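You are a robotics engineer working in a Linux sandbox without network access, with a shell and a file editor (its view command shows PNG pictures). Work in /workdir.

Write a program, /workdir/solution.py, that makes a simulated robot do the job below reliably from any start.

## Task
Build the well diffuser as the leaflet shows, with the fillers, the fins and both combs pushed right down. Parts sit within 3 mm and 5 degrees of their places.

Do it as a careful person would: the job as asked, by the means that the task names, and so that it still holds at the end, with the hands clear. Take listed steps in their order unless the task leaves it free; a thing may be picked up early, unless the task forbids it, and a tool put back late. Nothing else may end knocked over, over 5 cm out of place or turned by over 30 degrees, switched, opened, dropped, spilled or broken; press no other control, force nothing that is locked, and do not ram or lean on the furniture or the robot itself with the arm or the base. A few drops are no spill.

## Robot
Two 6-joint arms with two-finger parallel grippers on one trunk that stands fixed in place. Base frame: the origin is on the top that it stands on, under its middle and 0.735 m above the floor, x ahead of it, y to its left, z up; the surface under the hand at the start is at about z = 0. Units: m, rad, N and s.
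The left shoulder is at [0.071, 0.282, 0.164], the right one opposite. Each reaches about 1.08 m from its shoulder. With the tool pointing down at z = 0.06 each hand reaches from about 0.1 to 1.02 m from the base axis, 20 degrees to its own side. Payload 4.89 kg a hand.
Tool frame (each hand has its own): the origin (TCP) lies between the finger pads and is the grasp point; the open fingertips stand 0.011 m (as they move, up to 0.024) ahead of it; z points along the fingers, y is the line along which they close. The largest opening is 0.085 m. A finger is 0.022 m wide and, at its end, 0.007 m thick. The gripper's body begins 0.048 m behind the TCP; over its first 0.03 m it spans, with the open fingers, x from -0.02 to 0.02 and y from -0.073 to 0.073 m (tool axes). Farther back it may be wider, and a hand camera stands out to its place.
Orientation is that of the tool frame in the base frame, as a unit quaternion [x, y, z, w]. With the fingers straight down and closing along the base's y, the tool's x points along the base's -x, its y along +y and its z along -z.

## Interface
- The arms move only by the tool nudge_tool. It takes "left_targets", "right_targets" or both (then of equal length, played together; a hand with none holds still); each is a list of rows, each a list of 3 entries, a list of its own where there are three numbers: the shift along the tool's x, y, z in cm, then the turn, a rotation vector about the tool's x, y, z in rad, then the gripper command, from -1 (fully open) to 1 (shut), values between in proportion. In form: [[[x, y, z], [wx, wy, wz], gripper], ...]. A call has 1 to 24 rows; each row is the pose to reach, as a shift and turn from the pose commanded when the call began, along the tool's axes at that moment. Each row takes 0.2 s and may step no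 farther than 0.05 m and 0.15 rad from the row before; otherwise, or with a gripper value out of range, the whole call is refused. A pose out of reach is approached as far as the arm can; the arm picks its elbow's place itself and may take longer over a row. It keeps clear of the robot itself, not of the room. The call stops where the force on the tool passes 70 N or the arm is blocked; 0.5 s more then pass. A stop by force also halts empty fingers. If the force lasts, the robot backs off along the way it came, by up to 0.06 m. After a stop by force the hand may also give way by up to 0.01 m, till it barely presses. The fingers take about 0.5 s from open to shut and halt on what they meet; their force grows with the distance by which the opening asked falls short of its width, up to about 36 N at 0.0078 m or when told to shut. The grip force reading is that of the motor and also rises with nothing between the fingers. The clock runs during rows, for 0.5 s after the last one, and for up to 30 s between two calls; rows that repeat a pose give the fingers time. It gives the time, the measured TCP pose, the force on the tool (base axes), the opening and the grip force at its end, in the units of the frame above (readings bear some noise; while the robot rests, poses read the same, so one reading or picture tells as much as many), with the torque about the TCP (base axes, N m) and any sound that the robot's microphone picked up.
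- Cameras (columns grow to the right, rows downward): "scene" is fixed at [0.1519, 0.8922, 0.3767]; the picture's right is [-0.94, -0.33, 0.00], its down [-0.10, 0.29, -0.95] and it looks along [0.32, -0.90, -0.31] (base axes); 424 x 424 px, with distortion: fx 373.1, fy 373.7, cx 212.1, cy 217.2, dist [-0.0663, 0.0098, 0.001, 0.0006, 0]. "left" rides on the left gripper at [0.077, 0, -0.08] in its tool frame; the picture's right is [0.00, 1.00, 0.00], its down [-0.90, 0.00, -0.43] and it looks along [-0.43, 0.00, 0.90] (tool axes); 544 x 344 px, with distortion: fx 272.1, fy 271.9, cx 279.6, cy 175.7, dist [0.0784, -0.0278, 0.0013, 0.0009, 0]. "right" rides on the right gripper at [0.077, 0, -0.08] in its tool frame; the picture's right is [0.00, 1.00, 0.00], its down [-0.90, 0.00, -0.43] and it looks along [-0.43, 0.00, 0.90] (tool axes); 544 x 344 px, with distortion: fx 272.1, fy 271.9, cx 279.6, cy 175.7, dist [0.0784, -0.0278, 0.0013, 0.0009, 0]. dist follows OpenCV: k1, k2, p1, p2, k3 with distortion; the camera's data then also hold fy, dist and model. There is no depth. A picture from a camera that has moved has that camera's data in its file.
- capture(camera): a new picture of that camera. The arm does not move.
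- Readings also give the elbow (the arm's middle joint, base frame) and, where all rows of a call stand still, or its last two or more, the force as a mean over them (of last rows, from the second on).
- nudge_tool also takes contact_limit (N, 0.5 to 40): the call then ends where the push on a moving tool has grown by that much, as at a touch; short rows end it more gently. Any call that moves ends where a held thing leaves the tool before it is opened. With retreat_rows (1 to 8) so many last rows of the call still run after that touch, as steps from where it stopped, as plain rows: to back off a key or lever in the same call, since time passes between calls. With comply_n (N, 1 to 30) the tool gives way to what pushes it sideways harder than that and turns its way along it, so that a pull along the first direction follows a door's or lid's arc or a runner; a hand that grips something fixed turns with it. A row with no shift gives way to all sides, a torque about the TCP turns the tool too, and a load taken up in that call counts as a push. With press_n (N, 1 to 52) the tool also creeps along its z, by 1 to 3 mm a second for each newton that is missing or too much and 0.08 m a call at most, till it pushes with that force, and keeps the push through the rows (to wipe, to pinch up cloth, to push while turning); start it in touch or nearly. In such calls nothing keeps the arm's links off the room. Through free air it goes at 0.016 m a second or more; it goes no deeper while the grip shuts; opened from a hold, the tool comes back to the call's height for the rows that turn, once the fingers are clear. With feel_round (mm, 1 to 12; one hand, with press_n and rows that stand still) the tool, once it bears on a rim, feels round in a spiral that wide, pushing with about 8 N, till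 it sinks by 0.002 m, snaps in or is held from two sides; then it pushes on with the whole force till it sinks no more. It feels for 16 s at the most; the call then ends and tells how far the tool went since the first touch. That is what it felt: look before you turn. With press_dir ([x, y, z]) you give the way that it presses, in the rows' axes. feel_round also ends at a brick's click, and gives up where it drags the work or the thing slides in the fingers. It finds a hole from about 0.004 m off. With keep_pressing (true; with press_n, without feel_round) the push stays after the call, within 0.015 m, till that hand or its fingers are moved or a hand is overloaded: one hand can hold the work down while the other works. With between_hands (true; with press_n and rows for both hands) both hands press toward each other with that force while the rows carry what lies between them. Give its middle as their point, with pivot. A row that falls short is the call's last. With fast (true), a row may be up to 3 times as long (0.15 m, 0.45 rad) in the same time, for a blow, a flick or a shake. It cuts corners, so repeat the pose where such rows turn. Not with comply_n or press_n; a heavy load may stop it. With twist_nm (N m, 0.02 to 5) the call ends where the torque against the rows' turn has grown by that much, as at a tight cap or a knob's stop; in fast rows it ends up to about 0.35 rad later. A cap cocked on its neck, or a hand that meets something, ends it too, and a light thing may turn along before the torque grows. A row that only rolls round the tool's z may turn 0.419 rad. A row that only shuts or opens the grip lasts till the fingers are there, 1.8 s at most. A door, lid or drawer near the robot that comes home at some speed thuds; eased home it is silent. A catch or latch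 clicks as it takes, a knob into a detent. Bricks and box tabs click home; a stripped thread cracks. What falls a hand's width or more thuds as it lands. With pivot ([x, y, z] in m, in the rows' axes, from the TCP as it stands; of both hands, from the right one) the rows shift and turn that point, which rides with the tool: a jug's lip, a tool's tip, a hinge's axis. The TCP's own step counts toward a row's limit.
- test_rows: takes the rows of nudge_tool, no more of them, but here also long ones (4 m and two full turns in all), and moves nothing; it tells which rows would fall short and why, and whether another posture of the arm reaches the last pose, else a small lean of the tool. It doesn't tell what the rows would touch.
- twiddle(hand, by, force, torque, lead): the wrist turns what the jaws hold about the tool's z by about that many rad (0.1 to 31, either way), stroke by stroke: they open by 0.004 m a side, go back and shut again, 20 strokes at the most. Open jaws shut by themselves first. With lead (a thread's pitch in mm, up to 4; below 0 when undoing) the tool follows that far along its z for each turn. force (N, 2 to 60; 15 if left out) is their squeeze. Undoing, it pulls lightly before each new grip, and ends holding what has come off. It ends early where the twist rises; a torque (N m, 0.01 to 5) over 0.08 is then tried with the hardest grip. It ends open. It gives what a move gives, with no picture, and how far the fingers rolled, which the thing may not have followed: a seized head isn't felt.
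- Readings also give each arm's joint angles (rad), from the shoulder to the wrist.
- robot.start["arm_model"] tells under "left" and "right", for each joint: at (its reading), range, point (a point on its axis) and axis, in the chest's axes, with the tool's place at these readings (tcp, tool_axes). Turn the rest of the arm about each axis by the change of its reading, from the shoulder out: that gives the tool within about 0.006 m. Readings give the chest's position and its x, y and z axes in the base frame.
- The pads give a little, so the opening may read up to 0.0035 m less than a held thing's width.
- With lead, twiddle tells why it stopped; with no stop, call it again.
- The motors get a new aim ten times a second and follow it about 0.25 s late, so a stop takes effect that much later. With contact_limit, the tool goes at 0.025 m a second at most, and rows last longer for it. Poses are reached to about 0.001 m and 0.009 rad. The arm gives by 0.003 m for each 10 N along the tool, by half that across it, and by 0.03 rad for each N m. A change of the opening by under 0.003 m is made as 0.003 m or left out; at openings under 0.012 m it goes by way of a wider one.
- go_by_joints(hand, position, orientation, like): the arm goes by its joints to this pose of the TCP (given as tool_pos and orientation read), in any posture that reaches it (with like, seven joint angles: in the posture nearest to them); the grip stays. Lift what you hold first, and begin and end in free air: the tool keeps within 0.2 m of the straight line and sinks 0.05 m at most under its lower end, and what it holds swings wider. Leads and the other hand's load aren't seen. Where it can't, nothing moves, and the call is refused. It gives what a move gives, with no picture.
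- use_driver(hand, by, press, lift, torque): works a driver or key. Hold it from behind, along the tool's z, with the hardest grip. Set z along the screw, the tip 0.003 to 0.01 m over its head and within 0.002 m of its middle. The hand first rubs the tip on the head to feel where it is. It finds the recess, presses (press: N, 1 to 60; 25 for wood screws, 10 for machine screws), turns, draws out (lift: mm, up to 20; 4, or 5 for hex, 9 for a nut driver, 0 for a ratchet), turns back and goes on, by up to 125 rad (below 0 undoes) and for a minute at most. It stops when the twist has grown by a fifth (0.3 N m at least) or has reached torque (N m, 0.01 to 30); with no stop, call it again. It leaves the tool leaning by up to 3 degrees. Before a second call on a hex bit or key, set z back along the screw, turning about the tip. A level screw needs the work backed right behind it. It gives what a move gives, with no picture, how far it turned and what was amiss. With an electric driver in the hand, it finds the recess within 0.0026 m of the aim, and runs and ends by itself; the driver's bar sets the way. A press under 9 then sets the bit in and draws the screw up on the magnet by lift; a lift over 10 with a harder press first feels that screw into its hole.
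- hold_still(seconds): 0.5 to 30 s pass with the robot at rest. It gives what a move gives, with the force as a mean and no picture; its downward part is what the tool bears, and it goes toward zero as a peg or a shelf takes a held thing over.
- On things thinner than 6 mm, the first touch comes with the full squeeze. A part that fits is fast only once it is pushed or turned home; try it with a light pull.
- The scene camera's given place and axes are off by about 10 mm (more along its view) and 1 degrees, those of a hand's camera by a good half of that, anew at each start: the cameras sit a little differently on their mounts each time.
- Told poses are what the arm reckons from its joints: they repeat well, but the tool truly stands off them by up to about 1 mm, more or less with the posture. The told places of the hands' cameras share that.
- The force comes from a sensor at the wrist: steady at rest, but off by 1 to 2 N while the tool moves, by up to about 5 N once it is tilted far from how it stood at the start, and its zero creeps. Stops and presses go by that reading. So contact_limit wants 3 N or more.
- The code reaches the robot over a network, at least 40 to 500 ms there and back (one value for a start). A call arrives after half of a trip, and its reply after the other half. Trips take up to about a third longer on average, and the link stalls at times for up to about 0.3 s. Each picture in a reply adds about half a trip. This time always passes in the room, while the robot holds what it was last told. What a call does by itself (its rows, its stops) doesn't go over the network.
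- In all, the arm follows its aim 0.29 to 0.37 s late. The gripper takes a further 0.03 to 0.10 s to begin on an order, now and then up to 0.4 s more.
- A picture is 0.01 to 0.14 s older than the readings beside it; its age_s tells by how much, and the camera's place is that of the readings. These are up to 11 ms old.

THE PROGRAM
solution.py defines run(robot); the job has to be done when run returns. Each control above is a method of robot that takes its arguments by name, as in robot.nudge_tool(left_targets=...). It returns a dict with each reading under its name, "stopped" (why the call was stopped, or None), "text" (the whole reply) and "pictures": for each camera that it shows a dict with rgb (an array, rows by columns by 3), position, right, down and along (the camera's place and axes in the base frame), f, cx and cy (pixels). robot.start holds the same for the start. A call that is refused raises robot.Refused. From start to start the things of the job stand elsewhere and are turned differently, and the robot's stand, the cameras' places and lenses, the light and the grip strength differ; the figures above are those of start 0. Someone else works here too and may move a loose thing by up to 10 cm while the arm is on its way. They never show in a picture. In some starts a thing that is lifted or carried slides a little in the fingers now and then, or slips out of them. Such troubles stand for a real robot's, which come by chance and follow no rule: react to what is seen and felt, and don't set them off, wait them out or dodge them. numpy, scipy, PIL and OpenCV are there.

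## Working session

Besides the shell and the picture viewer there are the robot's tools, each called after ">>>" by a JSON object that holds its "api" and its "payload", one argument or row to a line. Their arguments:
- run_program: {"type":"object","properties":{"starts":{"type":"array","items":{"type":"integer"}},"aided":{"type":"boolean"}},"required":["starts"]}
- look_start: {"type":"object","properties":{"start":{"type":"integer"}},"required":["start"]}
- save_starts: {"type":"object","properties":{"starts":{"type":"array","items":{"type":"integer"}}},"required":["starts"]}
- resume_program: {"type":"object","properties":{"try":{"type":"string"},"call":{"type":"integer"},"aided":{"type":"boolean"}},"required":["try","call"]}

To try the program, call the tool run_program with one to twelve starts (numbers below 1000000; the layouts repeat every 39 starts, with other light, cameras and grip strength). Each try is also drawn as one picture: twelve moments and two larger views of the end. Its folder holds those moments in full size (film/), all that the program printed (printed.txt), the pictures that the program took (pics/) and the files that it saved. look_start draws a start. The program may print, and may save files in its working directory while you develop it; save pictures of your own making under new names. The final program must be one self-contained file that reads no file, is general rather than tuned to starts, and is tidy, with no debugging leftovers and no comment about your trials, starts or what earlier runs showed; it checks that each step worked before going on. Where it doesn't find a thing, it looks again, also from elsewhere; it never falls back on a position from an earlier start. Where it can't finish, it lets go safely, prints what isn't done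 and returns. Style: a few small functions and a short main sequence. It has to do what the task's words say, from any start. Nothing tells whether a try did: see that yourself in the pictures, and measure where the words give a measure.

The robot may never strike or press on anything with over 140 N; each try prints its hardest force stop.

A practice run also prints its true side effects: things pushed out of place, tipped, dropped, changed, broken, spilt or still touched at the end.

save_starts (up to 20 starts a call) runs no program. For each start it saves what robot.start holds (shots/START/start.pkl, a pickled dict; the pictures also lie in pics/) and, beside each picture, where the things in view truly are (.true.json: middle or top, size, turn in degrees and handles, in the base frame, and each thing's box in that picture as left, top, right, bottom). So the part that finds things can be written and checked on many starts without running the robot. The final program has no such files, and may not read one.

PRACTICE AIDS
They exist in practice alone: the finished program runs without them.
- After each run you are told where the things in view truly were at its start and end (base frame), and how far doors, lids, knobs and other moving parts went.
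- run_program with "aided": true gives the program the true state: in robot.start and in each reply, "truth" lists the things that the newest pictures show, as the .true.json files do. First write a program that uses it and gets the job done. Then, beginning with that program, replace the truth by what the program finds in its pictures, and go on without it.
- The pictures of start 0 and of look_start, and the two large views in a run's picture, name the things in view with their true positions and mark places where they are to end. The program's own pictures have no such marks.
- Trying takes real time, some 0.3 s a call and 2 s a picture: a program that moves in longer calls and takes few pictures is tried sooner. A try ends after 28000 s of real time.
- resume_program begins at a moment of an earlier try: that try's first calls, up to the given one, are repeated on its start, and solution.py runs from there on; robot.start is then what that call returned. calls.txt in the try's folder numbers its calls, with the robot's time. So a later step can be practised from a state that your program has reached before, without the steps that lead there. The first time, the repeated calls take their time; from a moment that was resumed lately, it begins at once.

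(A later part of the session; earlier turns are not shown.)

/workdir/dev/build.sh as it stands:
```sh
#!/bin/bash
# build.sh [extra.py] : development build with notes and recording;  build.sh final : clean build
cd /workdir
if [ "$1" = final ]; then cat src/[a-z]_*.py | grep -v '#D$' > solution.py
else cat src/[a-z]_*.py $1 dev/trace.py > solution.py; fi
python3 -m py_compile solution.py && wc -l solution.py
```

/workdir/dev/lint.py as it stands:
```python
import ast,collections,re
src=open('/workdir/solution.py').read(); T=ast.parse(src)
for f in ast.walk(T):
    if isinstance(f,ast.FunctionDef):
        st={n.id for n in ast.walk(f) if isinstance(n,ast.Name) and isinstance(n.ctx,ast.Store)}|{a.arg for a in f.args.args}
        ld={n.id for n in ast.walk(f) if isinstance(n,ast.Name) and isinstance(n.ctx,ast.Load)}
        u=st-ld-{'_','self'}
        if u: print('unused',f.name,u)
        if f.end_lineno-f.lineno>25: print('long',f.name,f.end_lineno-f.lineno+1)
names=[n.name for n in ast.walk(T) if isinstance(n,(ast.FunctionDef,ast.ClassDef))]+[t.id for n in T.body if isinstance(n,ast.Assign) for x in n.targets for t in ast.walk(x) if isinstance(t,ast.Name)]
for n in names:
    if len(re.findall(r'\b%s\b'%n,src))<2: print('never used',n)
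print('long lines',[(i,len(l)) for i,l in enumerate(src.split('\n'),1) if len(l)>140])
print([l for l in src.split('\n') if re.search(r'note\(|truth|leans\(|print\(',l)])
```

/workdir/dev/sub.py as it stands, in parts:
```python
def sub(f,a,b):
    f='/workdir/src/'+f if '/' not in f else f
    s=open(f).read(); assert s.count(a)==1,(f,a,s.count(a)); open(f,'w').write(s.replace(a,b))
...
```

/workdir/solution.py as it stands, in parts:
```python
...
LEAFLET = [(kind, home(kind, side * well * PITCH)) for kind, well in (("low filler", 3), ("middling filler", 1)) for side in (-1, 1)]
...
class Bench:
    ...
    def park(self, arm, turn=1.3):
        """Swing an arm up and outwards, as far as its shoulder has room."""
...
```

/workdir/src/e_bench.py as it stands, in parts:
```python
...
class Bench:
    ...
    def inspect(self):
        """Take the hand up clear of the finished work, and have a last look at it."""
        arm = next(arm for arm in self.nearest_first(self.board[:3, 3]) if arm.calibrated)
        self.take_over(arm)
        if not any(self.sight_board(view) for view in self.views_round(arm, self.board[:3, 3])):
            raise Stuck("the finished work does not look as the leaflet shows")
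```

```bash
cd /workdir; sed -n 860,1260p solution.py
```

```text
            T = flat(0, 0, 0, (1 - s) * yaws[0] + s * yaws[1]) @ between(*tilts, s)
            T[:3, 3] = *(self.base + (spot.real, spot.imag)), (1 - s) * ends[0][2, 3] + s * ends[1][2, 3]
            way.append(T)
        return way + [goal]

    def reaches(self, way):
        try:
            return "every row is in reach" in self.robot.test_rows(**self.rows(way[-24:]))["text"]
        except self.robot.Refused:
            return False


def backed_off(T, distance):
    return T @ shift(z=-distance)


def raised(T, height):
    return shift(z=height) @ T


def past_wall(T):
    """How far the hand or the wrist goes past the line that keeps them off the wall behind the bench."""
    return max(0, *(x + 0.12 * abs(y) - 0.63 for x, y, _ in apply(T, [(0, 0, 0), (0, 0, -0.242)])))


def lifted(T, height):
    """A pose drawn back to some height, or raised to it where the wall is behind it."""
    rise = max(height - T[2, 3], 0)
    back = backed_off(T, rise / max(-T[2, 2], 0.7))
    return raised(T, rise) if past_wall(back) else back


def round_about(low, high):
    """A way up and down between two poses, a little to all sides of them, for testing reach with a margin."""
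    sides = 0.006 * np.array([(1, 0), (0, 1), (-1, 0), (0, -1)])
    return [shift(x, y) @ T for k, (x, y) in enumerate(sides) for T in (low, high)[::(-1) ** k]]


def aimed(at, distance, yaw, pitch):
    """The tool pose whose camera has a point in the free upper part of its picture."""
    T = hand_down((0, 0, 0), yaw, pitch)
    T[:3, 3] = np.array(at) - apply(T @ CAMERA_MOUNT, distance * np.array([0, -0.14, 0.99]))
    return T


def fingertip(opening):
    """How far the fingertips stand ahead of the tool's origin."""
    return 0.0238 - 2.2 * (opening - 0.01) ** 2


def hand_boxes(width):
    """The room that the hand takes up while it shuts on something, in the tool's frame."""
    boxes = [Box((0.08, 0.08, 0.2), shift(z=-0.16)), Box((0.04, max(0.135, 0.075 + width), 0.04), shift(z=-0.068)),
             Box((0.05, 0.06, 0.04), shift(0.08, 0, -0.09))]
    for breadth, thickness, start, end in ((0.022, 0.013, 0, 0.02), (0.024, 0.021, 0.02, 0.038), (0.038, 0.038, 0.038, 0.075)):
        boxes += [Box((breadth, thickness, end - start), shift(0, side * (width + thickness) / 2, fingertip(width) - (start + end) / 2))
                  for side in (-1, 1)]
    return boxes


# ---------------------------------------------------------------- the bench

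SURVEY = [(0.3, 0.25), (0.28, -0.2), (0.4, -0.35), (0.25, -0.7), (0.4, 0.05), (0.12, -0.12), (0.3, 0.6)]
ROUND_TRIP = [(0, 0.35, 0.42, 0), (0.6, 0.3, 0.3, -0.08), (1.4, 0.3, 0.24, 0), (0, -0.1, 0.24, 0.06),  # yaw, pitch, distance, aside
              (-1.3, 0.3, 0.24, 0), (-0.6, 0, 0.26, 0), (-1.5, -0.25, 0.28, 0), (1.5, -0.25, 0.28, 0)]
MAST = (0.0, 0.0)


class Bench:
    """What is known of the things on the bench, and the two arms that work there."""

    def __init__(self, robot):
        self.arms = [Arm(robot, "left"), Arm(robot, "right")]
        self.board = None
        self.fitted = []  # in the board's frame
        self.loose = []
        self.stray = None  # a part that has fallen
        self.stands = {}

    def assembly(self):
        return [] if self.board is None else [box.moved(self.board) for box in (BOARD, *self.fitted)]

    def solids(self, without=None):
        return [box for box in (*self.assembly(), *self.loose, *self.stands.values(), self.stray) if box and box is not without]

    def remove(self, part):
        self.loose, self.stray = [other for other in self.loose if other is not part], None

    def other(self, arm):
        return self.arms[arm is self.arms[0]]

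    def nearest_first(self, at):
        return sorted(self.arms, key=lambda arm: np.linalg.norm(arm.base - at[:2]))

    # ------------------------------------------------------------ room to move

    def shoulder_free(self, arm, headings, without=None):
        """Whether the shoulder's housing misses the tall parts while the arm turns through these headings."""
        swept = np.array([(*arm.shoulder(h), 0.077) for h in (arm.heading(arm.aim), *np.linspace(min(headings), max(headings), 50))])
        gaps = [box.distance(swept) for box in self.solids(without) if box.height > 0.077]
        return all(gap.min() > min(0.028, gap[0] - 0.002) for gap in gaps)

    def load_free(self, arm, way, load):
        """Whether a held part misses the robot's own columns along a way."""
        other = self.other(arm)
        for A, B in zip(way, way[1:]):
            for T in (between(A, B, s) for s in (0, 0.33, 0.67, 1)):
                box, z = load.moved(T), (T @ load.place)[2, 3]
                spots = [(*foot, z) for foot in (MAST, arm.base, other.base)]
                spots += [(*one.shoulder(one.heading(tool)), max(z, 0.12)) for one, tool in ((arm, T), (other, other.tool))]
                if np.any(box.distance(spots) < (0.05, 0.08, 0.08, 0.075, 0.075)):
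                    return False
        return True

    def hand_room(self, T, width, without=None):
        """The least gap between the hand and the bench top or any known thing."""
        hand = [box.moved(T) for box in hand_boxes(width)]
        gaps = [box.corners()[:, 2].min() for box in hand]
        for thing in self.solids(without) + dowels(self.board):
            if thing.distance(T[:3, 3]) < 0.2:
                points = thing.edges(thing.place[:3, 3] + (0, 0, 1))[:, :3]
                gaps += [min(box.distance(points).min(), thing.distance(box.corners()).min()) for box in hand]
        return min(gaps)

    def clearing(self, way, load):
        """The height of the hand at which a held part just clears the things along a way."""
        spots = np.vstack([np.linspace(A[:3, 3], B[:3, 3], 4) for A, B in zip(way, way[1:])]) * (1, 1, 0)
        reach = np.linalg.norm(load.corners(), axis=1).max()
        top = max([box.height for box in self.solids() if box.distance(spots).min() < reach + 0.04], default=0)
        hang = max(T[2, 3] - load.moved(T).corners()[:, 2].min() for T in way)
        return top + hang + 0.02 + 0.12 * load.size[0]

    def way_to(self, arm, goal, height=TRAVEL_HEIGHT, load=None, beyond=(), without=None):
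        """A way that the arm can take to a pose and on through some more, or None."""
        def route(height, by_hub):
            hub = arm.facing(-0.3 * arm.out, 0.4, height + 0.05)
            return arm.route(hub, height) + arm.route(goal, height, hub) if by_hub else arm.route(goal, height)

        if any(past_wall(T) for T in (goal, *beyond)):
            return None
        for by_hub in (False, True):
            way = route(height, by_hub)
            if load is not None:
                way = route(self.clearing(way, load), by_hub)
            whole = [*way, *beyond]
            if not self.shoulder_free(arm, [arm.heading(T) for T in whole], without):
                return None
            if max(map(past_wall, way)) > past_wall(arm.aim) + 0.01:
                continue
            if (load is None or self.load_free(arm, whole, load)) and arm.reaches(whole):
                return way
        return None

    def travel(self, arm, goal, height=TRAVEL_HEIGHT, load=None, beyond=()):
        way = self.way_to(arm, goal, height, load, beyond)
        return way is not None and arm.move(*way)

    def park(self, arm, turn=1.3):
        """Swing an arm up and outwards, as far as its shoulder has room."""
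        if arm.parked == turn:
            return
        now = arm.heading(arm.tool)
        if self.board is None:
            heading = arm.out * max(arm.out * now, 0)
        else:
            headings = arm.out * np.arange(turn, -0.5, -0.1)
            heading = next((h for h in headings if self.shoulder_free(arm, [now, h - 0.05, h + 0.05])), now)
        way = next(filter(None, (self.way_to(arm, arm.facing(heading, 0.46, HIGH), height) for height in (0.3, TRAVEL_HEIGHT, HIGH))), None)
        if way is None:
            raise Stuck(f"the {arm.side} arm cannot make room")
        if not arm.move(*way):  # something unseen is in the way
            there = arm.heading(arm.tool)
            self.travel(arm, arm.facing(there + np.clip(now - there, -0.3, 0.3), 0.46, HIGH), 0.3)
        arm.parked = turn

    def take_over(self, arm, part=None):
        """Park the other arm, and farther round if a part stands at its foot."""
        other = self.other(arm)
        self.park(other, 2.4 if part and part.distance((*other.base, part.place[2, 3])) < 0.22 else 1.3)

    # ------------------------------------------------------------ finding things

    def overviews(self, first=None):
        """Pictures from high up, over one spot after another."""
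        for x, y in ([] if first is None else [first[:2]]) + SURVEY:
            spot = min(x, 0.41 - 0.12 * abs(y)), y
            for arm in self.nearest_first(np.array(spot)):
                self.take_over(arm)
                arm.opening = 0.016
                if any(self.travel(arm, aimed((*spot, 0), 0.54, yaw, 0.35), 0.32) for yaw in (0, -1.0 * arm.out)):
                    yield arm, arm.look()
                    break

    def views_round(self, arm, at, turn=0.0):
        """Pictures of a spot from several sides."""
        arm.opening = 0.016
        towards = np.arctan2(*(at[:2] - arm.base)[::-1]) + turn
        for yaw, pitch, distance, aside in ROUND_TRIP:
            if self.travel(arm, aimed(apply(flat(*at, towards), (0, aside, 0)), distance, towards + yaw, pitch), 0.16):
                yield arm.look()

    def side_views(self, arm):
        """Pictures from either side of where the hand is, to which it comes back each time."""
        above = arm.aim
        for way in (1, -1):
            if self.travel(arm, above @ shift(y=0.08 * way), 0):
                view = arm.look()
                if not self.travel(arm, above, 0):
                    return
                yield view

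    def spot_board(self, view):
        """Take the empty board's rough pose from a picture that shows enough of it."""
        mask = ndimage.grey_closing(evidence(view, "beech"), 9)
        for near, _ in blobs(view, mask > 0.7, BOARD_TOP, 0.1):
            score, place = locate(view, mask, [BOARD], near, 0.12, HALF_TURN, 0.004, 0.012)
            if score > 0.5 and fit_board(view, place, [], [], (0.01, 0.01, 0.02, 1e-6, 1e-6, 0.1), (5, 4, 3, 2))[0] > 0.5:
                self.board = place
                return True
        return False

    def spot_parts(self, view, kind):
        """Add the parts of a kind that a picture shows to the loose ones."""
        known = [box for box in self.solids() if getattr(box, "kind", None) != kind and box is not self.stands.get(kind)]
        count = self.missing(kind) if kind in ROWS else 1
        for score, place in sorted(sightings(view, kind, count, known), key=lambda sighting: -sighting[0]):
            parts = [part.moved(place) for part in standing(kind, count)]
            if score < 0.45 or not self.missing(kind) or any(box.distance(parts[0].place[:3, 3]) < 0.01 for box in self.loose):
                continue
            share = 1
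            if kind not in ROWS:
                parts[0].place, share, _ = fit_pose([view], parts[0].outline, parts[0].place, LEVEL, known, (3, 2, 2))
            if share > 0.65:
                self.loose += parts
                if kind in ROWS and count == ROWS[kind][0]:
                    self.stands[kind] = Box(ROWS[kind][2], place @ shift(z=ROWS[kind][2][2] / 2))

    def missing(self, kind):
        return sum(want == kind for want, _ in LEAFLET) - sum(part.kind == kind for part in (*self.fitted, *self.loose))

    def survey(self):
        """Find the board, learn from it how the cameras sit, and find the parts."""
        seen = []
        for arm, view in self.overviews():
            seen.append((arm, view))
            if self.board is None and not self.spot_board(view):
                continue
            while seen:
                arm, view = seen.pop()
                self.calibrate(arm)
                view.mount = arm.mount
                for kind in ("fin", "comb", "low filler", "middling filler", "high filler"):
                    if self.missing(kind):
                        self.spot_parts(view, kind)
            if not any(self.missing(kind) for kind in KINDS):
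                break
        if self.board is None:
            raise Stuck("the board was not found")
        if "fin" in self.stands:
            self.search("fin", self.stands["fin"].place[:3, 3])

    def search(self, kind, first=None):
        """Look anew for the loose parts of a kind; False, with nothing changed, if none is seen standing."""
        before = self.loose
        for _, view in self.overviews(first):
            self.loose = [part for part in before if part.kind != kind]
            self.spot_parts(view, kind)
            if any(part.kind == kind for part in self.loose):
                return True
            self.loose = before
        return False

    def find_stray(self, kind, near, likely):
        """Look from all round for a part that has fallen near some spot, and again while that leaves a doubt."""
        best, found = 0.4, None
        for turn in (0, 0.3, -0.3):
            views = []
            for arm in self.nearest_first(near):
                if len(views) < 5 and np.linalg.norm(arm.base - near[:2]) < 0.85 and self.calibrate(arm):
                    self.take_over(arm)
                    views += self.views_round(arm, np.array([*near[:2], 0.03]), turn)
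            if len(views) < 2:
                break
            if np.linalg.norm(self.board[:2, 3] - near[:2]) < 0.25:
                self.sight_board(views[0])
            part, score = locate_stray(views, kind, self.solids(), near, [found.place, *likely] if found else likely)
            central = np.linalg.norm(part.place[:2, 3] - near[:2]) < 0.1
            if score > best or central and score > 0.8:
                best, found = score, part
            if central and score > 0.8:
                break
            near = (found or part).place[:3, 3]
        if not found:
            raise Stuck(f"a fallen {kind} was not found")
        self.stray = found

    def calibrate(self, arm):
        """Look at the board from several sides to learn how this hand's camera sits."""
        if arm.calibrated or np.linalg.norm(self.board[:2, 3] - arm.base) > 0.85:
            return arm.calibrated
        self.take_over(arm)
        views = []
        for view in self.views_round(arm, apply(self.board, (0, 0, BOARD_TOP))):
            if views or self.fitted or self.spot_board(view):
                board, share, _ = calibrate(views + [view], self.board, self.fitted)
                views = views + [view] if share > 0.85 else []
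                if views:
                    self.board, arm.mount = board, view.mount
            if len(views) == 5:
                break
        arm.calibrated = len(views) >= 4
        return arm.calibrated

    def sight_board(self, view, hidden=()):
        """Measure the board anew, which may have been moved; False if the picture does not show it well."""
        mask, outline = evidence(view, "any", hidden), self.board
        for reach, turn in ((0.11, 0.5), (0.05, 0.2), (0.02, 0.08)):
            yaws = yaw_of(outline) + np.linspace(-turn, turn, 11)
            _, outline = locate(view, mask, [BOARD, *self.fitted], outline[:2, 3], reach, yaws, 0.0025, 0.012)
        share, board = fit_board(view, self.board, self.fitted, hidden, LEVEL, (4, 2, 2))
        if apart(BOARD, outline, board) > 0.012 or share < 0.7:
            share, board = max((share, board), fit_board(view, outline, self.fitted, hidden, LEVEL, (8, 4, 2, 2)), key=lambda fit: fit[0])
        if share > (0.55 if apart(BOARD, outline, board) < 0.012 else 0.75):
            self.board = board
            return True
        return False

    def sight_part(self, arm, part):
        """Measure anew a standing part under the hand; False if it is not about where it was."""
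        above = arm.look()
        for beside in self.side_views(arm) if part.thin else [None]:
            place = fit_standing(above, beside, part, self.assembly(), self.solids(part))
            if place is not None:
                part.place = place
                return True
        return False

    def sits(self, arm, kind, side):
        """Whether a part under the hand is seen in its place."""
        above = arm.look()
        self.sight_board(above, [Part(kind, self.board @ side)])
        part = Part(kind, self.board @ side)
        if part.thin:
            return any(seated(above, beside, part, self.assembly()) for beside in self.side_views(arm))
        top = [[(x, y, part.size[2] / 2) for x in np.linspace(-0.036, 0.036, 40)] for y in (-0.004, 0.004)]
        found = sample(evidence(above, part.wood), above.project(apply(part.place, top)), 0.5)
        return np.sum(found > 0.5) > 1.5 * np.sum(found < 0.5) + 8

    def inspect(self):
        """Take the hand up clear of the finished work, and have a last look at it."""
        arm = next(arm for arm in self.nearest_first(self.board[:3, 3]) if arm.calibrated)
        self.take_over(arm)
        if not any(self.sight_board(view) for view in self.views_round(arm, self.board[:3, 3])):
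            raise Stuck("the finished work does not look as the leaflet shows")


# ---------------------------------------------------------------- taking a part

LOOK_BACK = 0.09
FLIP = flat(0, 0, 0, np.pi)


def gripped_width(part, grip):
    return np.abs(grip[:3, 1]) @ part.size


def quarter_turns(grip):
    """From which side a grip comes: 0 from a part's top, 1 or -1 from a side, 2 or -2 from its foot."""
    return round(np.arctan2(grip[1, 2], -grip[2, 2]) / (np.pi / 2))


def grip_pose(part, quarters, end, offset, lean, depth):
    """A tool pose in the part's frame, with the fingertips some depth along its faces."""
    width, height = part.size[1:][::-1] if quarters % 2 else part.size[1:]
    tips = hand_down((offset, 0, height / 2 - min(depth, height - 0.0025) + 0.011 * abs(np.sin(lean))), 0, lean)
    return pose(turn=(quarters * np.pi / 2, 0, 0)) @ end @ tips @ shift(z=-fingertip(width))


def grips(bench, part, home, leans):
    """Grips that leave the hand room at both ends of the carry, the plainest first; each either way round."""
    def roomy(grip):
        width = gripped_width(part, grip)
        return ((part.place @ grip)[2, 2] < -0.64 and bench.hand_room(part.place @ grip, width, part) > 0.001
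                and (quarter_turns(grip) or bench.hand_room(bench.board @ home @ grip, width, part) > 0.001))

    usual = {"fin": (-0.016, 0.014, -0.046), "comb": (-0.068, 0, 0.068)}.get(part.kind, (0, 0.03, -0.03))
    for_handing_over = (-0.034, 0.034) + (0, -0.38 * part.size[0]) * part.thin
    for quarters in (0, 1, -1, 2):
        for lean in leans:
            for offset in for_handing_over if quarters else usual:
                depths = min(0.02, part.size[2] - 0.008), 0.0135, 0.0105
                found = [next(filter(roomy, (grip_pose(part, quarters, end, offset, lean, depth) for depth in depths)), None)
                         for end in (np.eye(4), FLIP)]
                yield [grip for grip in found if grip is not None]


def hover_over(bench, part, target):
    """The part's pose just above everything on the board."""
    clear = max(box.height for box in bench.assembly() + dowels(bench.board))
    return raised(target, clear + 0.11 * part.size[0] - (target[2, 3] - part.size[2] / 2))
```

```bash
cd /workdir; sed -n 1260,1700p solution.py
```

```text
def twist(arm, T):
    return abs(wrap(yaw_of(T) - arm.heading(T)))


def way_round(bench, arm, held, home):
    """The part's home, turned so that the arm can put it there as it holds it, or None."""
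    grip = inv(held.place)
    for side in sorted((home, home @ FLIP), key=lambda side: twist(arm, bench.board @ side @ grip)):
        goal = bench.board @ side @ grip
        first = bench.board @ resting_place(bench, held, side) @ grip if held.thin else goal
        beyond = [raised(first, LOOK_BACK), first, *round_about(goal, raised(goal, LOOK_BACK))]
        if bench.load_free(arm, beyond, held) and bench.way_to(arm, hover_over(bench, held, bench.board @ side) @ grip, beyond=beyond):
            return side
    return None


def reachable(bench, arm, part, some_grips, slack=0.01):
    """Those grips at which the arm can take and lift the part, the least twisted first."""
    for grip in sorted(some_grips, key=lambda grip: twist(arm, part.place @ grip)):
        goal, arm.opening = part.place @ grip, gripped_width(part, grip) + slack
        if (bench.load_free(arm, [goal, lifted(goal, TRAVEL_HEIGHT)], part.moved(inv(goal)))
                and bench.way_to(arm, backed_off(goal, LOOK_BACK), beyond=round_about(goal, raised(goal, 0.07)), without=part)):
            yield grip


def plans(bench, part, home):
    """Arms and grips that can bring a part home: upright if that can be done, else leaning."""
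    arms = sorted(bench.arms, key=lambda arm: max(np.linalg.norm(arm.base - T[:2, 3]) for T in (part.place, bench.board))
                  + np.linalg.norm(arm.base - part.place[:2, 3]))
    for arm, leans in [(arms[0], (0, 0.25, 0.5)), (arms[1], (0, 0.25)), (arms[0], (0.75, -0.25)), (arms[1], (0.5, -0.25))]:
        if np.linalg.norm(arm.base - part.place[:2, 3]) < 1 and bench.calibrate(arm):
            bench.take_over(arm, part)
            for either_way in grips(bench, part, home, leans):
                for grip in reachable(bench, arm, part, either_way):
                    if quarter_turns(grip) or way_round(bench, arm, Part(part.kind, inv(grip)), home) is not None:
                        yield arm, grip


def squared(held):
    """A part's pose in the hand once the fingers have centred it."""
    axis = held.place[:3, np.abs(held.place[1, :3]).argmax()]
    place = pose(turn=np.cross(axis * np.sign(axis[1]), (0, 1, 0))) @ held.place
    place[1, 3] = 0
    return Part(held.kind, place)


def pinch(arm, part, grip):
    """Close in on a part and grip it; gives its pose in the hand, or None with the hand drawn back."""
    goal, width = part.place @ grip, gripped_width(part, grip)
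    edgewise = width > 0.06  # then the fingers feel for what the plate lies on
    if (arm.settle(backed_off(goal, 0.03))
            and not arm.move(backed_off(goal, -0.009 * edgewise), pace=0.002 if edgewise else 0.004, contact_limit=5 if edgewise else 7)):
        arm.move(backed_off(arm.aim, max(fingertip(width) - fingertip(arm.opening) - 0.0005, 0.0005)))
    there = (inv(goal) @ arm.tool)[2, 3] > -0.0045
    if there and arm.grip(width):
        return squared(part.moved(inv(arm.tool)))
    arm.fingers(width + 0.01)
    arm.move(backed_off(arm.aim, LOOK_BACK), pace=0.015)
    return None


def take(bench, arm, part, grip):
    """Look at the part from above, grip it and lift it; gives its pose in the hand, or None."""
    bench.take_over(arm, part)
    arm.opening = gripped_width(part, grip) + 0.01
    if not bench.travel(arm, backed_off(part.place @ grip, LOOK_BACK)):
        return None
    if part is not bench.stray and not bench.sight_part(arm, part):
        return None
    held = pinch(arm, part, grip)
    if held:
        bench.remove(part)
        arm.move(raised(arm.aim, 0.025), pace=0.012)
    return held


def freeing_stroke(bench, part, normal):
    """The level shift that takes a part into the open, but not straight down its sloping face, where fingertips slide off."""
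    def merit(stroke):
        gaps = np.min([box.distance(np.vstack([points + s * stroke for s in (0.2, 0.6, 1)])) for box in bench.solids(part)], 0)
        outlying = np.linalg.norm((part.place[:2, 3] + stroke[:2] - (0.32, 0)) * (1, 0.2))
        return np.sqrt(np.minimum(gaps, 0.03)).mean() - 0.15 * outlying - 10 * max(normal @ stroke - 0.012, 0)

    points = apply(part.place, LATTICE * part.size) * (1, 1, 0)
    return max((0.09 * np.array([np.cos(angle), np.sin(angle), 0]) for angle in np.arange(32) * np.pi / 16), key=merit)


def drag_clear(bench, part):
    """Draw a part that cannot be gripped into the open, under the shut fingertips; gives where it should then lie."""
    axis = np.abs(part.place[2, :3]).argmax()
    normal = part.place[:3, axis] * np.sign(part.place[2, axis])
    stroke = freeing_stroke(bench, part, normal)
    spots = apply(part.place, np.outer((0, -0.25, 0.25), (part.size[0], 0, 0))) + normal * part.size[axis] / 2
    for arm in bench.nearest_first(part.place[:3, 3]):
        bench.take_over(arm)
        arm.opening = 0
        for spot in spots:
            touches = [hand_down(spot + (0, 0, fingertip(0)), yaw) for yaw in np.arange(12) * np.pi / 6]
            for touch in sorted(touches, key=lambda T: twist(arm, T)):
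                if (min(bench.hand_room(pose(s * stroke) @ raised(touch, 0.002), 0, part) for s in (0, 0.5, 1)) > 0.001
                        and bench.travel(arm, raised(touch, 0.04), beyond=[touch, pose(stroke) @ touch])):
                    arm.move(raised(touch, -0.015), pace=0.004, contact_limit=4)
                    arm.push(5, stroke)
                    arm.move(raised(arm.aim, LOOK_BACK), pace=0.015)
                    return part.place[:3, 3] + stroke
    raise Stuck(f"the {part.kind} is out of reach")


def hold_out(bench, arm, held, quarters):
    """Hold a part between the arms, so that the other hand can come from that side of it."""
    def frame(mine, other):
        return np.column_stack([mine, other, np.cross(mine, other)])

    sides = [(0, -np.sin(k * np.pi / 2), np.cos(k * np.pi / 2)) for k in (quarter_turns(inv(held.place)), quarters)]
    turn = frame(*np.array([(0, arm.out, 1), (0, -arm.out, 1)]) / np.sqrt(2)) @ frame(*sides).T
    for x, yaw in ((0.34, 0.25), (0.34, -0.25), (0.4, 0)):
        place = flat(x, 0, 0.25, yaw) @ pose(turn=Rotation.from_matrix(turn).as_rotvec())
        if bench.travel(arm, place @ inv(held.place), load=held):
            return held.moved(arm.tool)
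    raise Stuck(f"the {held.kind} cannot be turned the right way up")


def hand_over(bench, giver, held, home):
    """Pass a part to the other hand, which takes it a quarter turn nearer to its top."""
    taker, given = bench.other(giver), inv(held.place)
    quarters = quarter_turns(given) - np.sign(quarter_turns(given))
    bench.take_over(giver)
    part = hold_out(bench, giver, held, quarters)
    tips = apply(given, (0, 0, 0.015))[0]
    for either_way in grips(bench, part, home, (0,)):
        clear = [grip for grip in either_way if quarter_turns(grip) == quarters and abs(grip[0, 3] - tips) > 0.044]
        for grip in reachable(bench, taker, part, clear, 0.024):
            if not bench.travel(taker, backed_off(part.place @ grip, LOOK_BACK)):
                continue
            hand = [box.moved(giver.tool) for box in hand_boxes(giver.width)]
            if not quarters and not part.thin and right_way_up([taker.look()], part, hand) is not part:
                return giver, Part(held.kind, held.place @ UPSIDE_DOWN)
            taken = pinch(taker, part, grip)
            giver.move(giver.aim)
            if taken:
                giver.fingers(gripped_width(part, given) + 0.01)
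                giver.move(backed_off(giver.aim, LOOK_BACK), pace=0.015)
                bench.take_over(taker)
                return taker, taken
    raise Stuck(f"the {held.kind} cannot be handed over")


def turned_up(bench, arm, held, home):
    """Pass a part from hand to hand until one holds it by its top."""
    for _ in range(4):
        if quarter_turns(inv(held.place)) == 0:
            return arm, held
        arm, held = hand_over(bench, arm, held, home)
    raise Stuck(f"the top of a {held.kind} cannot be told")


# ---------------------------------------------------------------- putting it in

def carry(bench, arm, held, spot):
    """Bring a part over a spot on the board; gives the picture that shows it is there."""
    for _ in range(4):
        board = bench.board
        hover = hover_over(bench, held, board @ spot) @ inv(held.place) @ shift(-0.008 * (not held.thin))
        if np.linalg.norm((arm.tool - hover)[:2, 3]) < 0.05 and np.linalg.norm(turn_of(inv(arm.tool) @ hover)) < 0.1:
            arm.move(raised(arm.aim, hover[2, 3] - arm.aim[2, 3]), hover, pace=0.01)
        elif not bench.travel(arm, hover, load=held):
            raise Stuck(f"the {held.kind} cannot be carried to the board")
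        view = arm.look()
        seen = bench.sight_board(view, [held.moved(view.tool)])
        if not seen:
            arm.move(raised(hover, 0.16))
            seen = bench.sight_board(arm.look(), [held.moved(arm.tool)])
            arm.move(hover)
        if seen and apart(held, board @ spot, bench.board @ spot) < 0.003:
            return view
    raise Stuck("the board does not stay in sight")


def filler_beside(bench, side):
    """Which way from a fin's place its neighbouring filler lies, and the height of that filler's top."""
    filler = min((part for part in bench.fitted if not part.thin), key=lambda part: abs(part.place[0, 3] - side[0, 3]))
    return np.sign(apply(inv(side), filler.place[:3, 3])[1]), filler.height


def resting_place(bench, held, side):
    """A flat spot near a thin part's place: a filler's top for a fin, the board's margin for a comb."""
    if held.kind == "fin":
        way, top = filler_beside(bench, side)
        return side @ shift(0, 0.01 * way, top - GROOVE_FLOOR)
    return side @ shift(y=-0.0195 * np.sign(inv(side)[1, 3]))


def gauge(bench, arm, held, side):
    """Carry a part to the board and learn how it sits in the hand by now.

    A thin part is first pressed on a flat spot, which sets it straight and tells how low it hangs."""
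    if not held.thin:
        return fit_held(carry(bench, arm, held, side), held)
    spot = resting_place(bench, held, side)
    carry(bench, arm, held, spot)
    goal = bench.board @ spot @ inv(held.place)
    arm.settle(raised(goal, arm.aim[2, 3] - goal[2, 3]))
    arm.move(raised(goal, -0.003), pace=0.004, contact_limit=6)
    bears = arm.push(12)
    slid = (arm.tool - goal)[2, 3]
    if not (bears and -0.012 < slid < 0.02):
        return None
    if slid > 0.007:
        arm.fingers(held.size[1] + 0.008)
        arm.move(raised(arm.aim, -slid), pace=0.004, contact_limit=6)
        if not arm.grip(held.size[1]):
            raise Dropped(arm)
        arm.push(12)
    view = arm.look()
    along = (inv(bench.board @ spot) @ view.tool - inv(held.place))[0, 3]
    held = squared(Part(held.kind, inv(view.tool) @ bench.board @ spot @ shift(along)))
    if held.kind == "comb":
        return fit_end(view, held)
    bench.sight_board(view, [held.moved(view.tool)])
    return held


def feed_fin(bench, arm, held, side):
    """Lower a fin past its filler, the corner nearer to the hand first; slide that to the groove's end and level the fin."""
    def at(along, aside, height, tilt=0.04):
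        place = bench.board @ side @ shift(end * along, aside, height - GROOVE_FLOOR) @ corner @ pose(turn=(0, end * tilt, 0))
        return place @ inv(held.place @ corner)

    end = np.copysign(1, inv(held.place)[0, 3])
    corner = shift(end * held.size[0] / 2, 0, -held.size[2] / 2)
    way, top = filler_beside(bench, side)
    away = -0.002 * way
    sway = [at(-0.003, 0.0012 * (-1) ** k, BOARD_TOP - 0.001 * k) for k in range(4)]
    arm.settle(at(-0.003, away, top + 0.004), [raised(arm.aim, 0.006)])
    return (arm.move(at(-0.003, away, top - 0.009), at(-0.003, 0, top - 0.009), at(-0.003, 0, 0.019), pace=0.003, contact_limit=10)
            and arm.move(*sway, at(-0.003, 0, 0.015), pace=0.0009, contact_limit=12)
            and arm.move(at(0.0015, 0, 0.015), at(0.0015, 0, 0.015, 0), at(0.001, 0, 0.012, 0), pace=0.0012, contact_limit=12))


def feed_comb(bench, arm, held, side):
    """Work a comb's slots into the fins' notches, swaying it sideways; False once it is felt to stand on a fin."""
    def at(height, aside=0.0):
        return bench.board @ side @ shift(0, aside, height) @ inv(held.place)

    carry(bench, arm, held, side)
    if not (arm.settle(at(0.069)) and arm.move(at(0.035), pace=0.002, contact_limit=7)):
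        return False
    force, torque = arm.force, arm.torque
    for height in (0.0305, 0.0285, 0.0265):
        arm.move(*[at(height + 0.0005 * k, 0.0018 * (-1) ** k) for k in (3, 2, 1, 0)], at(height), pace=0.002)
        if (arm.force - force)[2] > 4.5:
            return False
    return abs((arm.torque - torque) @ arm.tool[:3, 1]) < 0.22


def insert(bench, arm, held, side):
    """Lower a held part into its place and push it home; gives how far it stays too high."""
    if held.thin and not (feed_fin if held.kind == "fin" else feed_comb)(bench, arm, held, side):
        return np.inf
    goal = bench.board @ side @ inv(held.place)
    if not held.thin:
        arm.settle(raised(goal, 0.019))
    arm.move(goal, pace=0.002, contact_limit=7)
    if (arm.tool - goal)[2, 3] > 0.004 and not held.thin:
        arm.push(10, feel_round=4)
    if (arm.tool - goal)[2, 3] < 0.004 or held.kind == "comb":
        arm.push(11)
    return (arm.tool - goal)[2, 3]


def put(bench, arm, held, home):
    """Carry a part to its place, push it home and let go; whether it then sits there."""
    side = way_round(bench, arm, held, home)
    steps = (0, 0, 0.0015, -0.0015, 0.003, -0.003) if held.kind == "comb" else (0, 0, 0.005, -0.005)
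    overhang = held.size[0] / 2 - abs(inv(held.place)[0, 3])  # the shorter it is, the less a raised far end lifts the hand
    for along in () if side is None else steps:
        gauged = gauge(bench, arm, held, side)
        held = gauged or held
        left = insert(bench, arm, held, side @ shift(along)) if gauged else np.inf
        if left < (min(0.05 * overhang, 0.0025) if held.thin else 0.008):
            for slack in (0.01, 0.002, 0.01) if held.kind == "fin" else (0.01,):  # closing loosely stands a fin upright
                arm.fingers(held.size[1] + slack)
            arm.move(raised(arm.aim, LOOK_BACK), pace=0.015)
            if arm.aim[2, 2] > -0.93:
                bench.travel(arm, hand_down(arm.aim[:3, 3], yaw_of(arm.aim)), 0)
            sure = left < 0.0025 and held.kind != "comb"
            return bench.sits(arm, held.kind, side) and (sure or press_down(bench, arm, held.kind, side))
    raise Stuck(f"a {held.kind} does not go in")


def press_down(bench, arm, kind, side):
    """Press with the fingertips on a filler's middle or on both ends of a comb; whether it is right down."""
    arm.opening, heights = 0, []
    for x in (-3 * PITCH, 3 * PITCH) if kind == "comb" else (0,):
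        tip = apply(bench.board @ side, (x, 0, KINDS[kind][0][2] / 2))
        goal = hand_down(tip + (0, 0, fingertip(0)), yaw_of(arm.aim))
        if bench.travel(arm, raised(goal, 0.015), 0.13):
            arm.move(goal, pace=0.003, contact_limit=8)
            arm.push(15)
            heights.append((arm.tool - goal)[2, 3])
            arm.move(raised(arm.aim, 0.02))
    return all(height < 0.0025 for height in heights)


def next_part(bench, kind):
    """A fallen part, else the loose one of this kind that stands at the near end of its row."""
    if not (bench.stray or any(part.kind == kind for part in bench.loose) or bench.search(kind)):
        raise Stuck(f"no {kind} was found")
    parts = [bench.stray] if bench.stray else [part for part in bench.loose if part.kind == kind]
    return min((parts[0], parts[-1]), key=lambda part: np.linalg.norm((part.place - bench.board)[:2, 3]))


def at_home(part, place):
    """Whether a part that was found after a mishap sits in its place after all."""
    off = inv(place) @ part.place
    return np.all(np.abs(off[:3, 3]) < (0.002, 0.0035, 0.0012)) and min(abs(off[0, 0]), off[2, 2]) > 0.9965


def install(bench, kind, home):
    """Bring a part of this kind to its place, starting anew after a mishap."""
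    misses = 0
    for _ in range(12):
        part = next_part(bench, kind)
        if at_home(part, bench.board @ home):
            bench.remove(part)
            return
        choices = list(islice(plans(bench, part, home), misses + 1))
        if (not choices or misses > 3) and (part is bench.stray or not part.thin):
            near, misses = drag_clear(bench, part), 0
            bench.remove(part)
            bench.find_stray(kind, near, [part.place])
            continue
        if not choices:
            raise Stuck(f"the {kind} is out of reach")
        arm, grip = choices[-1]
        try:
            held = take(bench, arm, part, grip)
            misses = 0 if held else misses + 1
            if held:
                arm, held = turned_up(bench, arm, held, home)
                if put(bench, arm, held, home):
                    return
            elif part is not bench.stray and misses < 3 and bench.search(kind, part.place[:3, 3]):
                continue
        except Dropped as dropped:
            arm = dropped.args[0]
            arm.move(raised(arm.aim, 0.05))
        bench.remove(part)
        bench.find_stray(kind, (part.place if misses else arm.tool)[:3, 3], [part.place, bench.board @ home])
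    raise Stuck(f"a {kind} could not be put in")


def withdraw(bench, arm):
    """Lower what a hand still holds until it rests, let go, and take the hand away."""
    with suppress(Dropped):
        if arm.holding:
            arm.move(raised(arm.aim, -arm.aim[2, 3]), pace=0.005, contact_limit=5)
            arm.fingers(arm.width + 0.01)
            arm.move(raised(arm.aim, LOOK_BACK), pace=0.015)
    with suppress(Stuck):
        bench.park(arm)


def run(robot):
    bench = Bench(robot)
    try:
        for arm in bench.arms:
            arm.unfold()
        bench.survey()
        for kind, home in LEAFLET:
            install(bench, kind, home)
            bench.fitted.append(Part(kind, home))
        bench.inspect()
    except Stuck as why:
        print(f"Not finished: {why}. Still to go in:", ", ".join(kind for kind, _ in LEAFLET[len(bench.fitted):]) or "nothing")
        for arm in bench.arms:
            withdraw(bench, arm)
```

```bash
cd /workdir/dev; grep -n "except Stuck as why" -A6 ../src/f_job.py; grep -n "def withdraw" -A12 ../src/f_job.py
```

```text
435:    except Stuck as why:
436-        print(f"Not finished: {why}. Still to go in:", ", ".join(kind for kind, _ in LEAFLET[len(bench.fitted):]) or "nothing")
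437-        for arm in bench.arms:
438-            withdraw(bench, arm)
414:def withdraw(bench, arm):
415-    """Lower what a hand still holds until it rests, let go, and take the hand away."""
416-    with suppress(Dropped):
417-        if arm.holding:
418-            arm.move(raised(arm.aim, -arm.aim[2, 3]), pace=0.005, contact_limit=5)
419-            arm.fingers(arm.width + 0.01)
420-            arm.move(raised(arm.aim, LOOK_BACK), pace=0.015)
421-    with suppress(Stuck):
422-        bench.park(arm)
423-
424-
425-def run(robot):
426-    bench = Bench(robot)
```

```bash
cd /workdir/dev; cat > /tmp/e.py <<'EOF'
from sub import *
f='../src/f_job.py'
import inspect
print(inspect.getsource(sub))
EOF
cp /tmp/e.py e_tmp.py; python3 e_tmp.py; rm e_tmp.py; sed -n 425,445p ../src/f_job.py
```

```text
def sub(f,a,b):
    f='/workdir/src/'+f if '/' not in f else f
    s=open(f).read(); assert s.count(a)==1,(f,a,s.count(a)); open(f,'w').write(s.replace(a,b))

def run(robot):
    bench = Bench(robot)
    try:
        for arm in bench.arms:
            arm.unfold()
        bench.survey()
        for kind, home in LEAFLET:
            install(bench, kind, home)
            bench.fitted.append(Part(kind, home))
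        bench.inspect()
    except Stuck as why:
        print(f"Not finished: {why}. Still to go in:", ", ".join(kind for kind, _ in LEAFLET[len(bench.fitted):]) or "nothing")
        for arm in bench.arms:
            withdraw(bench, arm)
```

```bash
cd /workdir/dev; cat > e_tmp.py <<'EOF'
from sub import *
sub('f_job.py','''    except Stuck as why:
        print(f"Not finished: {why}. Still to go in:", ", ".join(kind for kind, _ in LEAFLET[len(bench.fitted):]) or "nothing")
''','''    except (Stuck, robot.Refused) as why:
        left = ", ".join(kind for kind, _ in LEAFLET[len(bench.fitted):])
        print(f"Not finished: {why}. Still to go in: {left or 'nothing'}")
''')
sub('f_job.py','''    with suppress(Stuck):
        bench.park(arm)
''','''    with suppress(Stuck, arm.robot.Refused):
        bench.park(arm)
''')
EOF
python3 e_tmp.py; rm e_tmp.py; ./build.sh final; python3 lint.py; cd ..; python3 -c "import solution"; tail -22 solution.py; md5sum solution.py; cp solution.py dev/final_v1.py
```

```text
1639 solution.py
long match_edges 30
long gauge 28
long install 32
long lines []
['        print(f"Not finished: {why}. Still to go in: {left or \'nothing\'}")']
            arm.move(raised(arm.aim, -arm.aim[2, 3]), pace=0.005, contact_limit=5)
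            arm.fingers(arm.width + 0.01)
            arm.move(raised(arm.aim, LOOK_BACK), pace=0.015)
    with suppress(Stuck, arm.robot.Refused):
        bench.park(arm)


def run(robot):
    bench = Bench(robot)
    try:
        for arm in bench.arms:
            arm.unfold()
        bench.survey()
        for kind, home in LEAFLET:
            install(bench, kind, home)
            bench.fitted.append(Part(kind, home))
        bench.inspect()
    except (Stuck, robot.Refused) as why:
        left = ", ".join(kind for kind, _ in LEAFLET[len(bench.fitted):])
        print(f"Not finished: {why}. Still to go in: {left or 'nothing'}")
        for arm in bench.arms:
            withdraw(bench, arm)
124b7869c3f2b911b5e82ad1ac285cf9  solution.py
```

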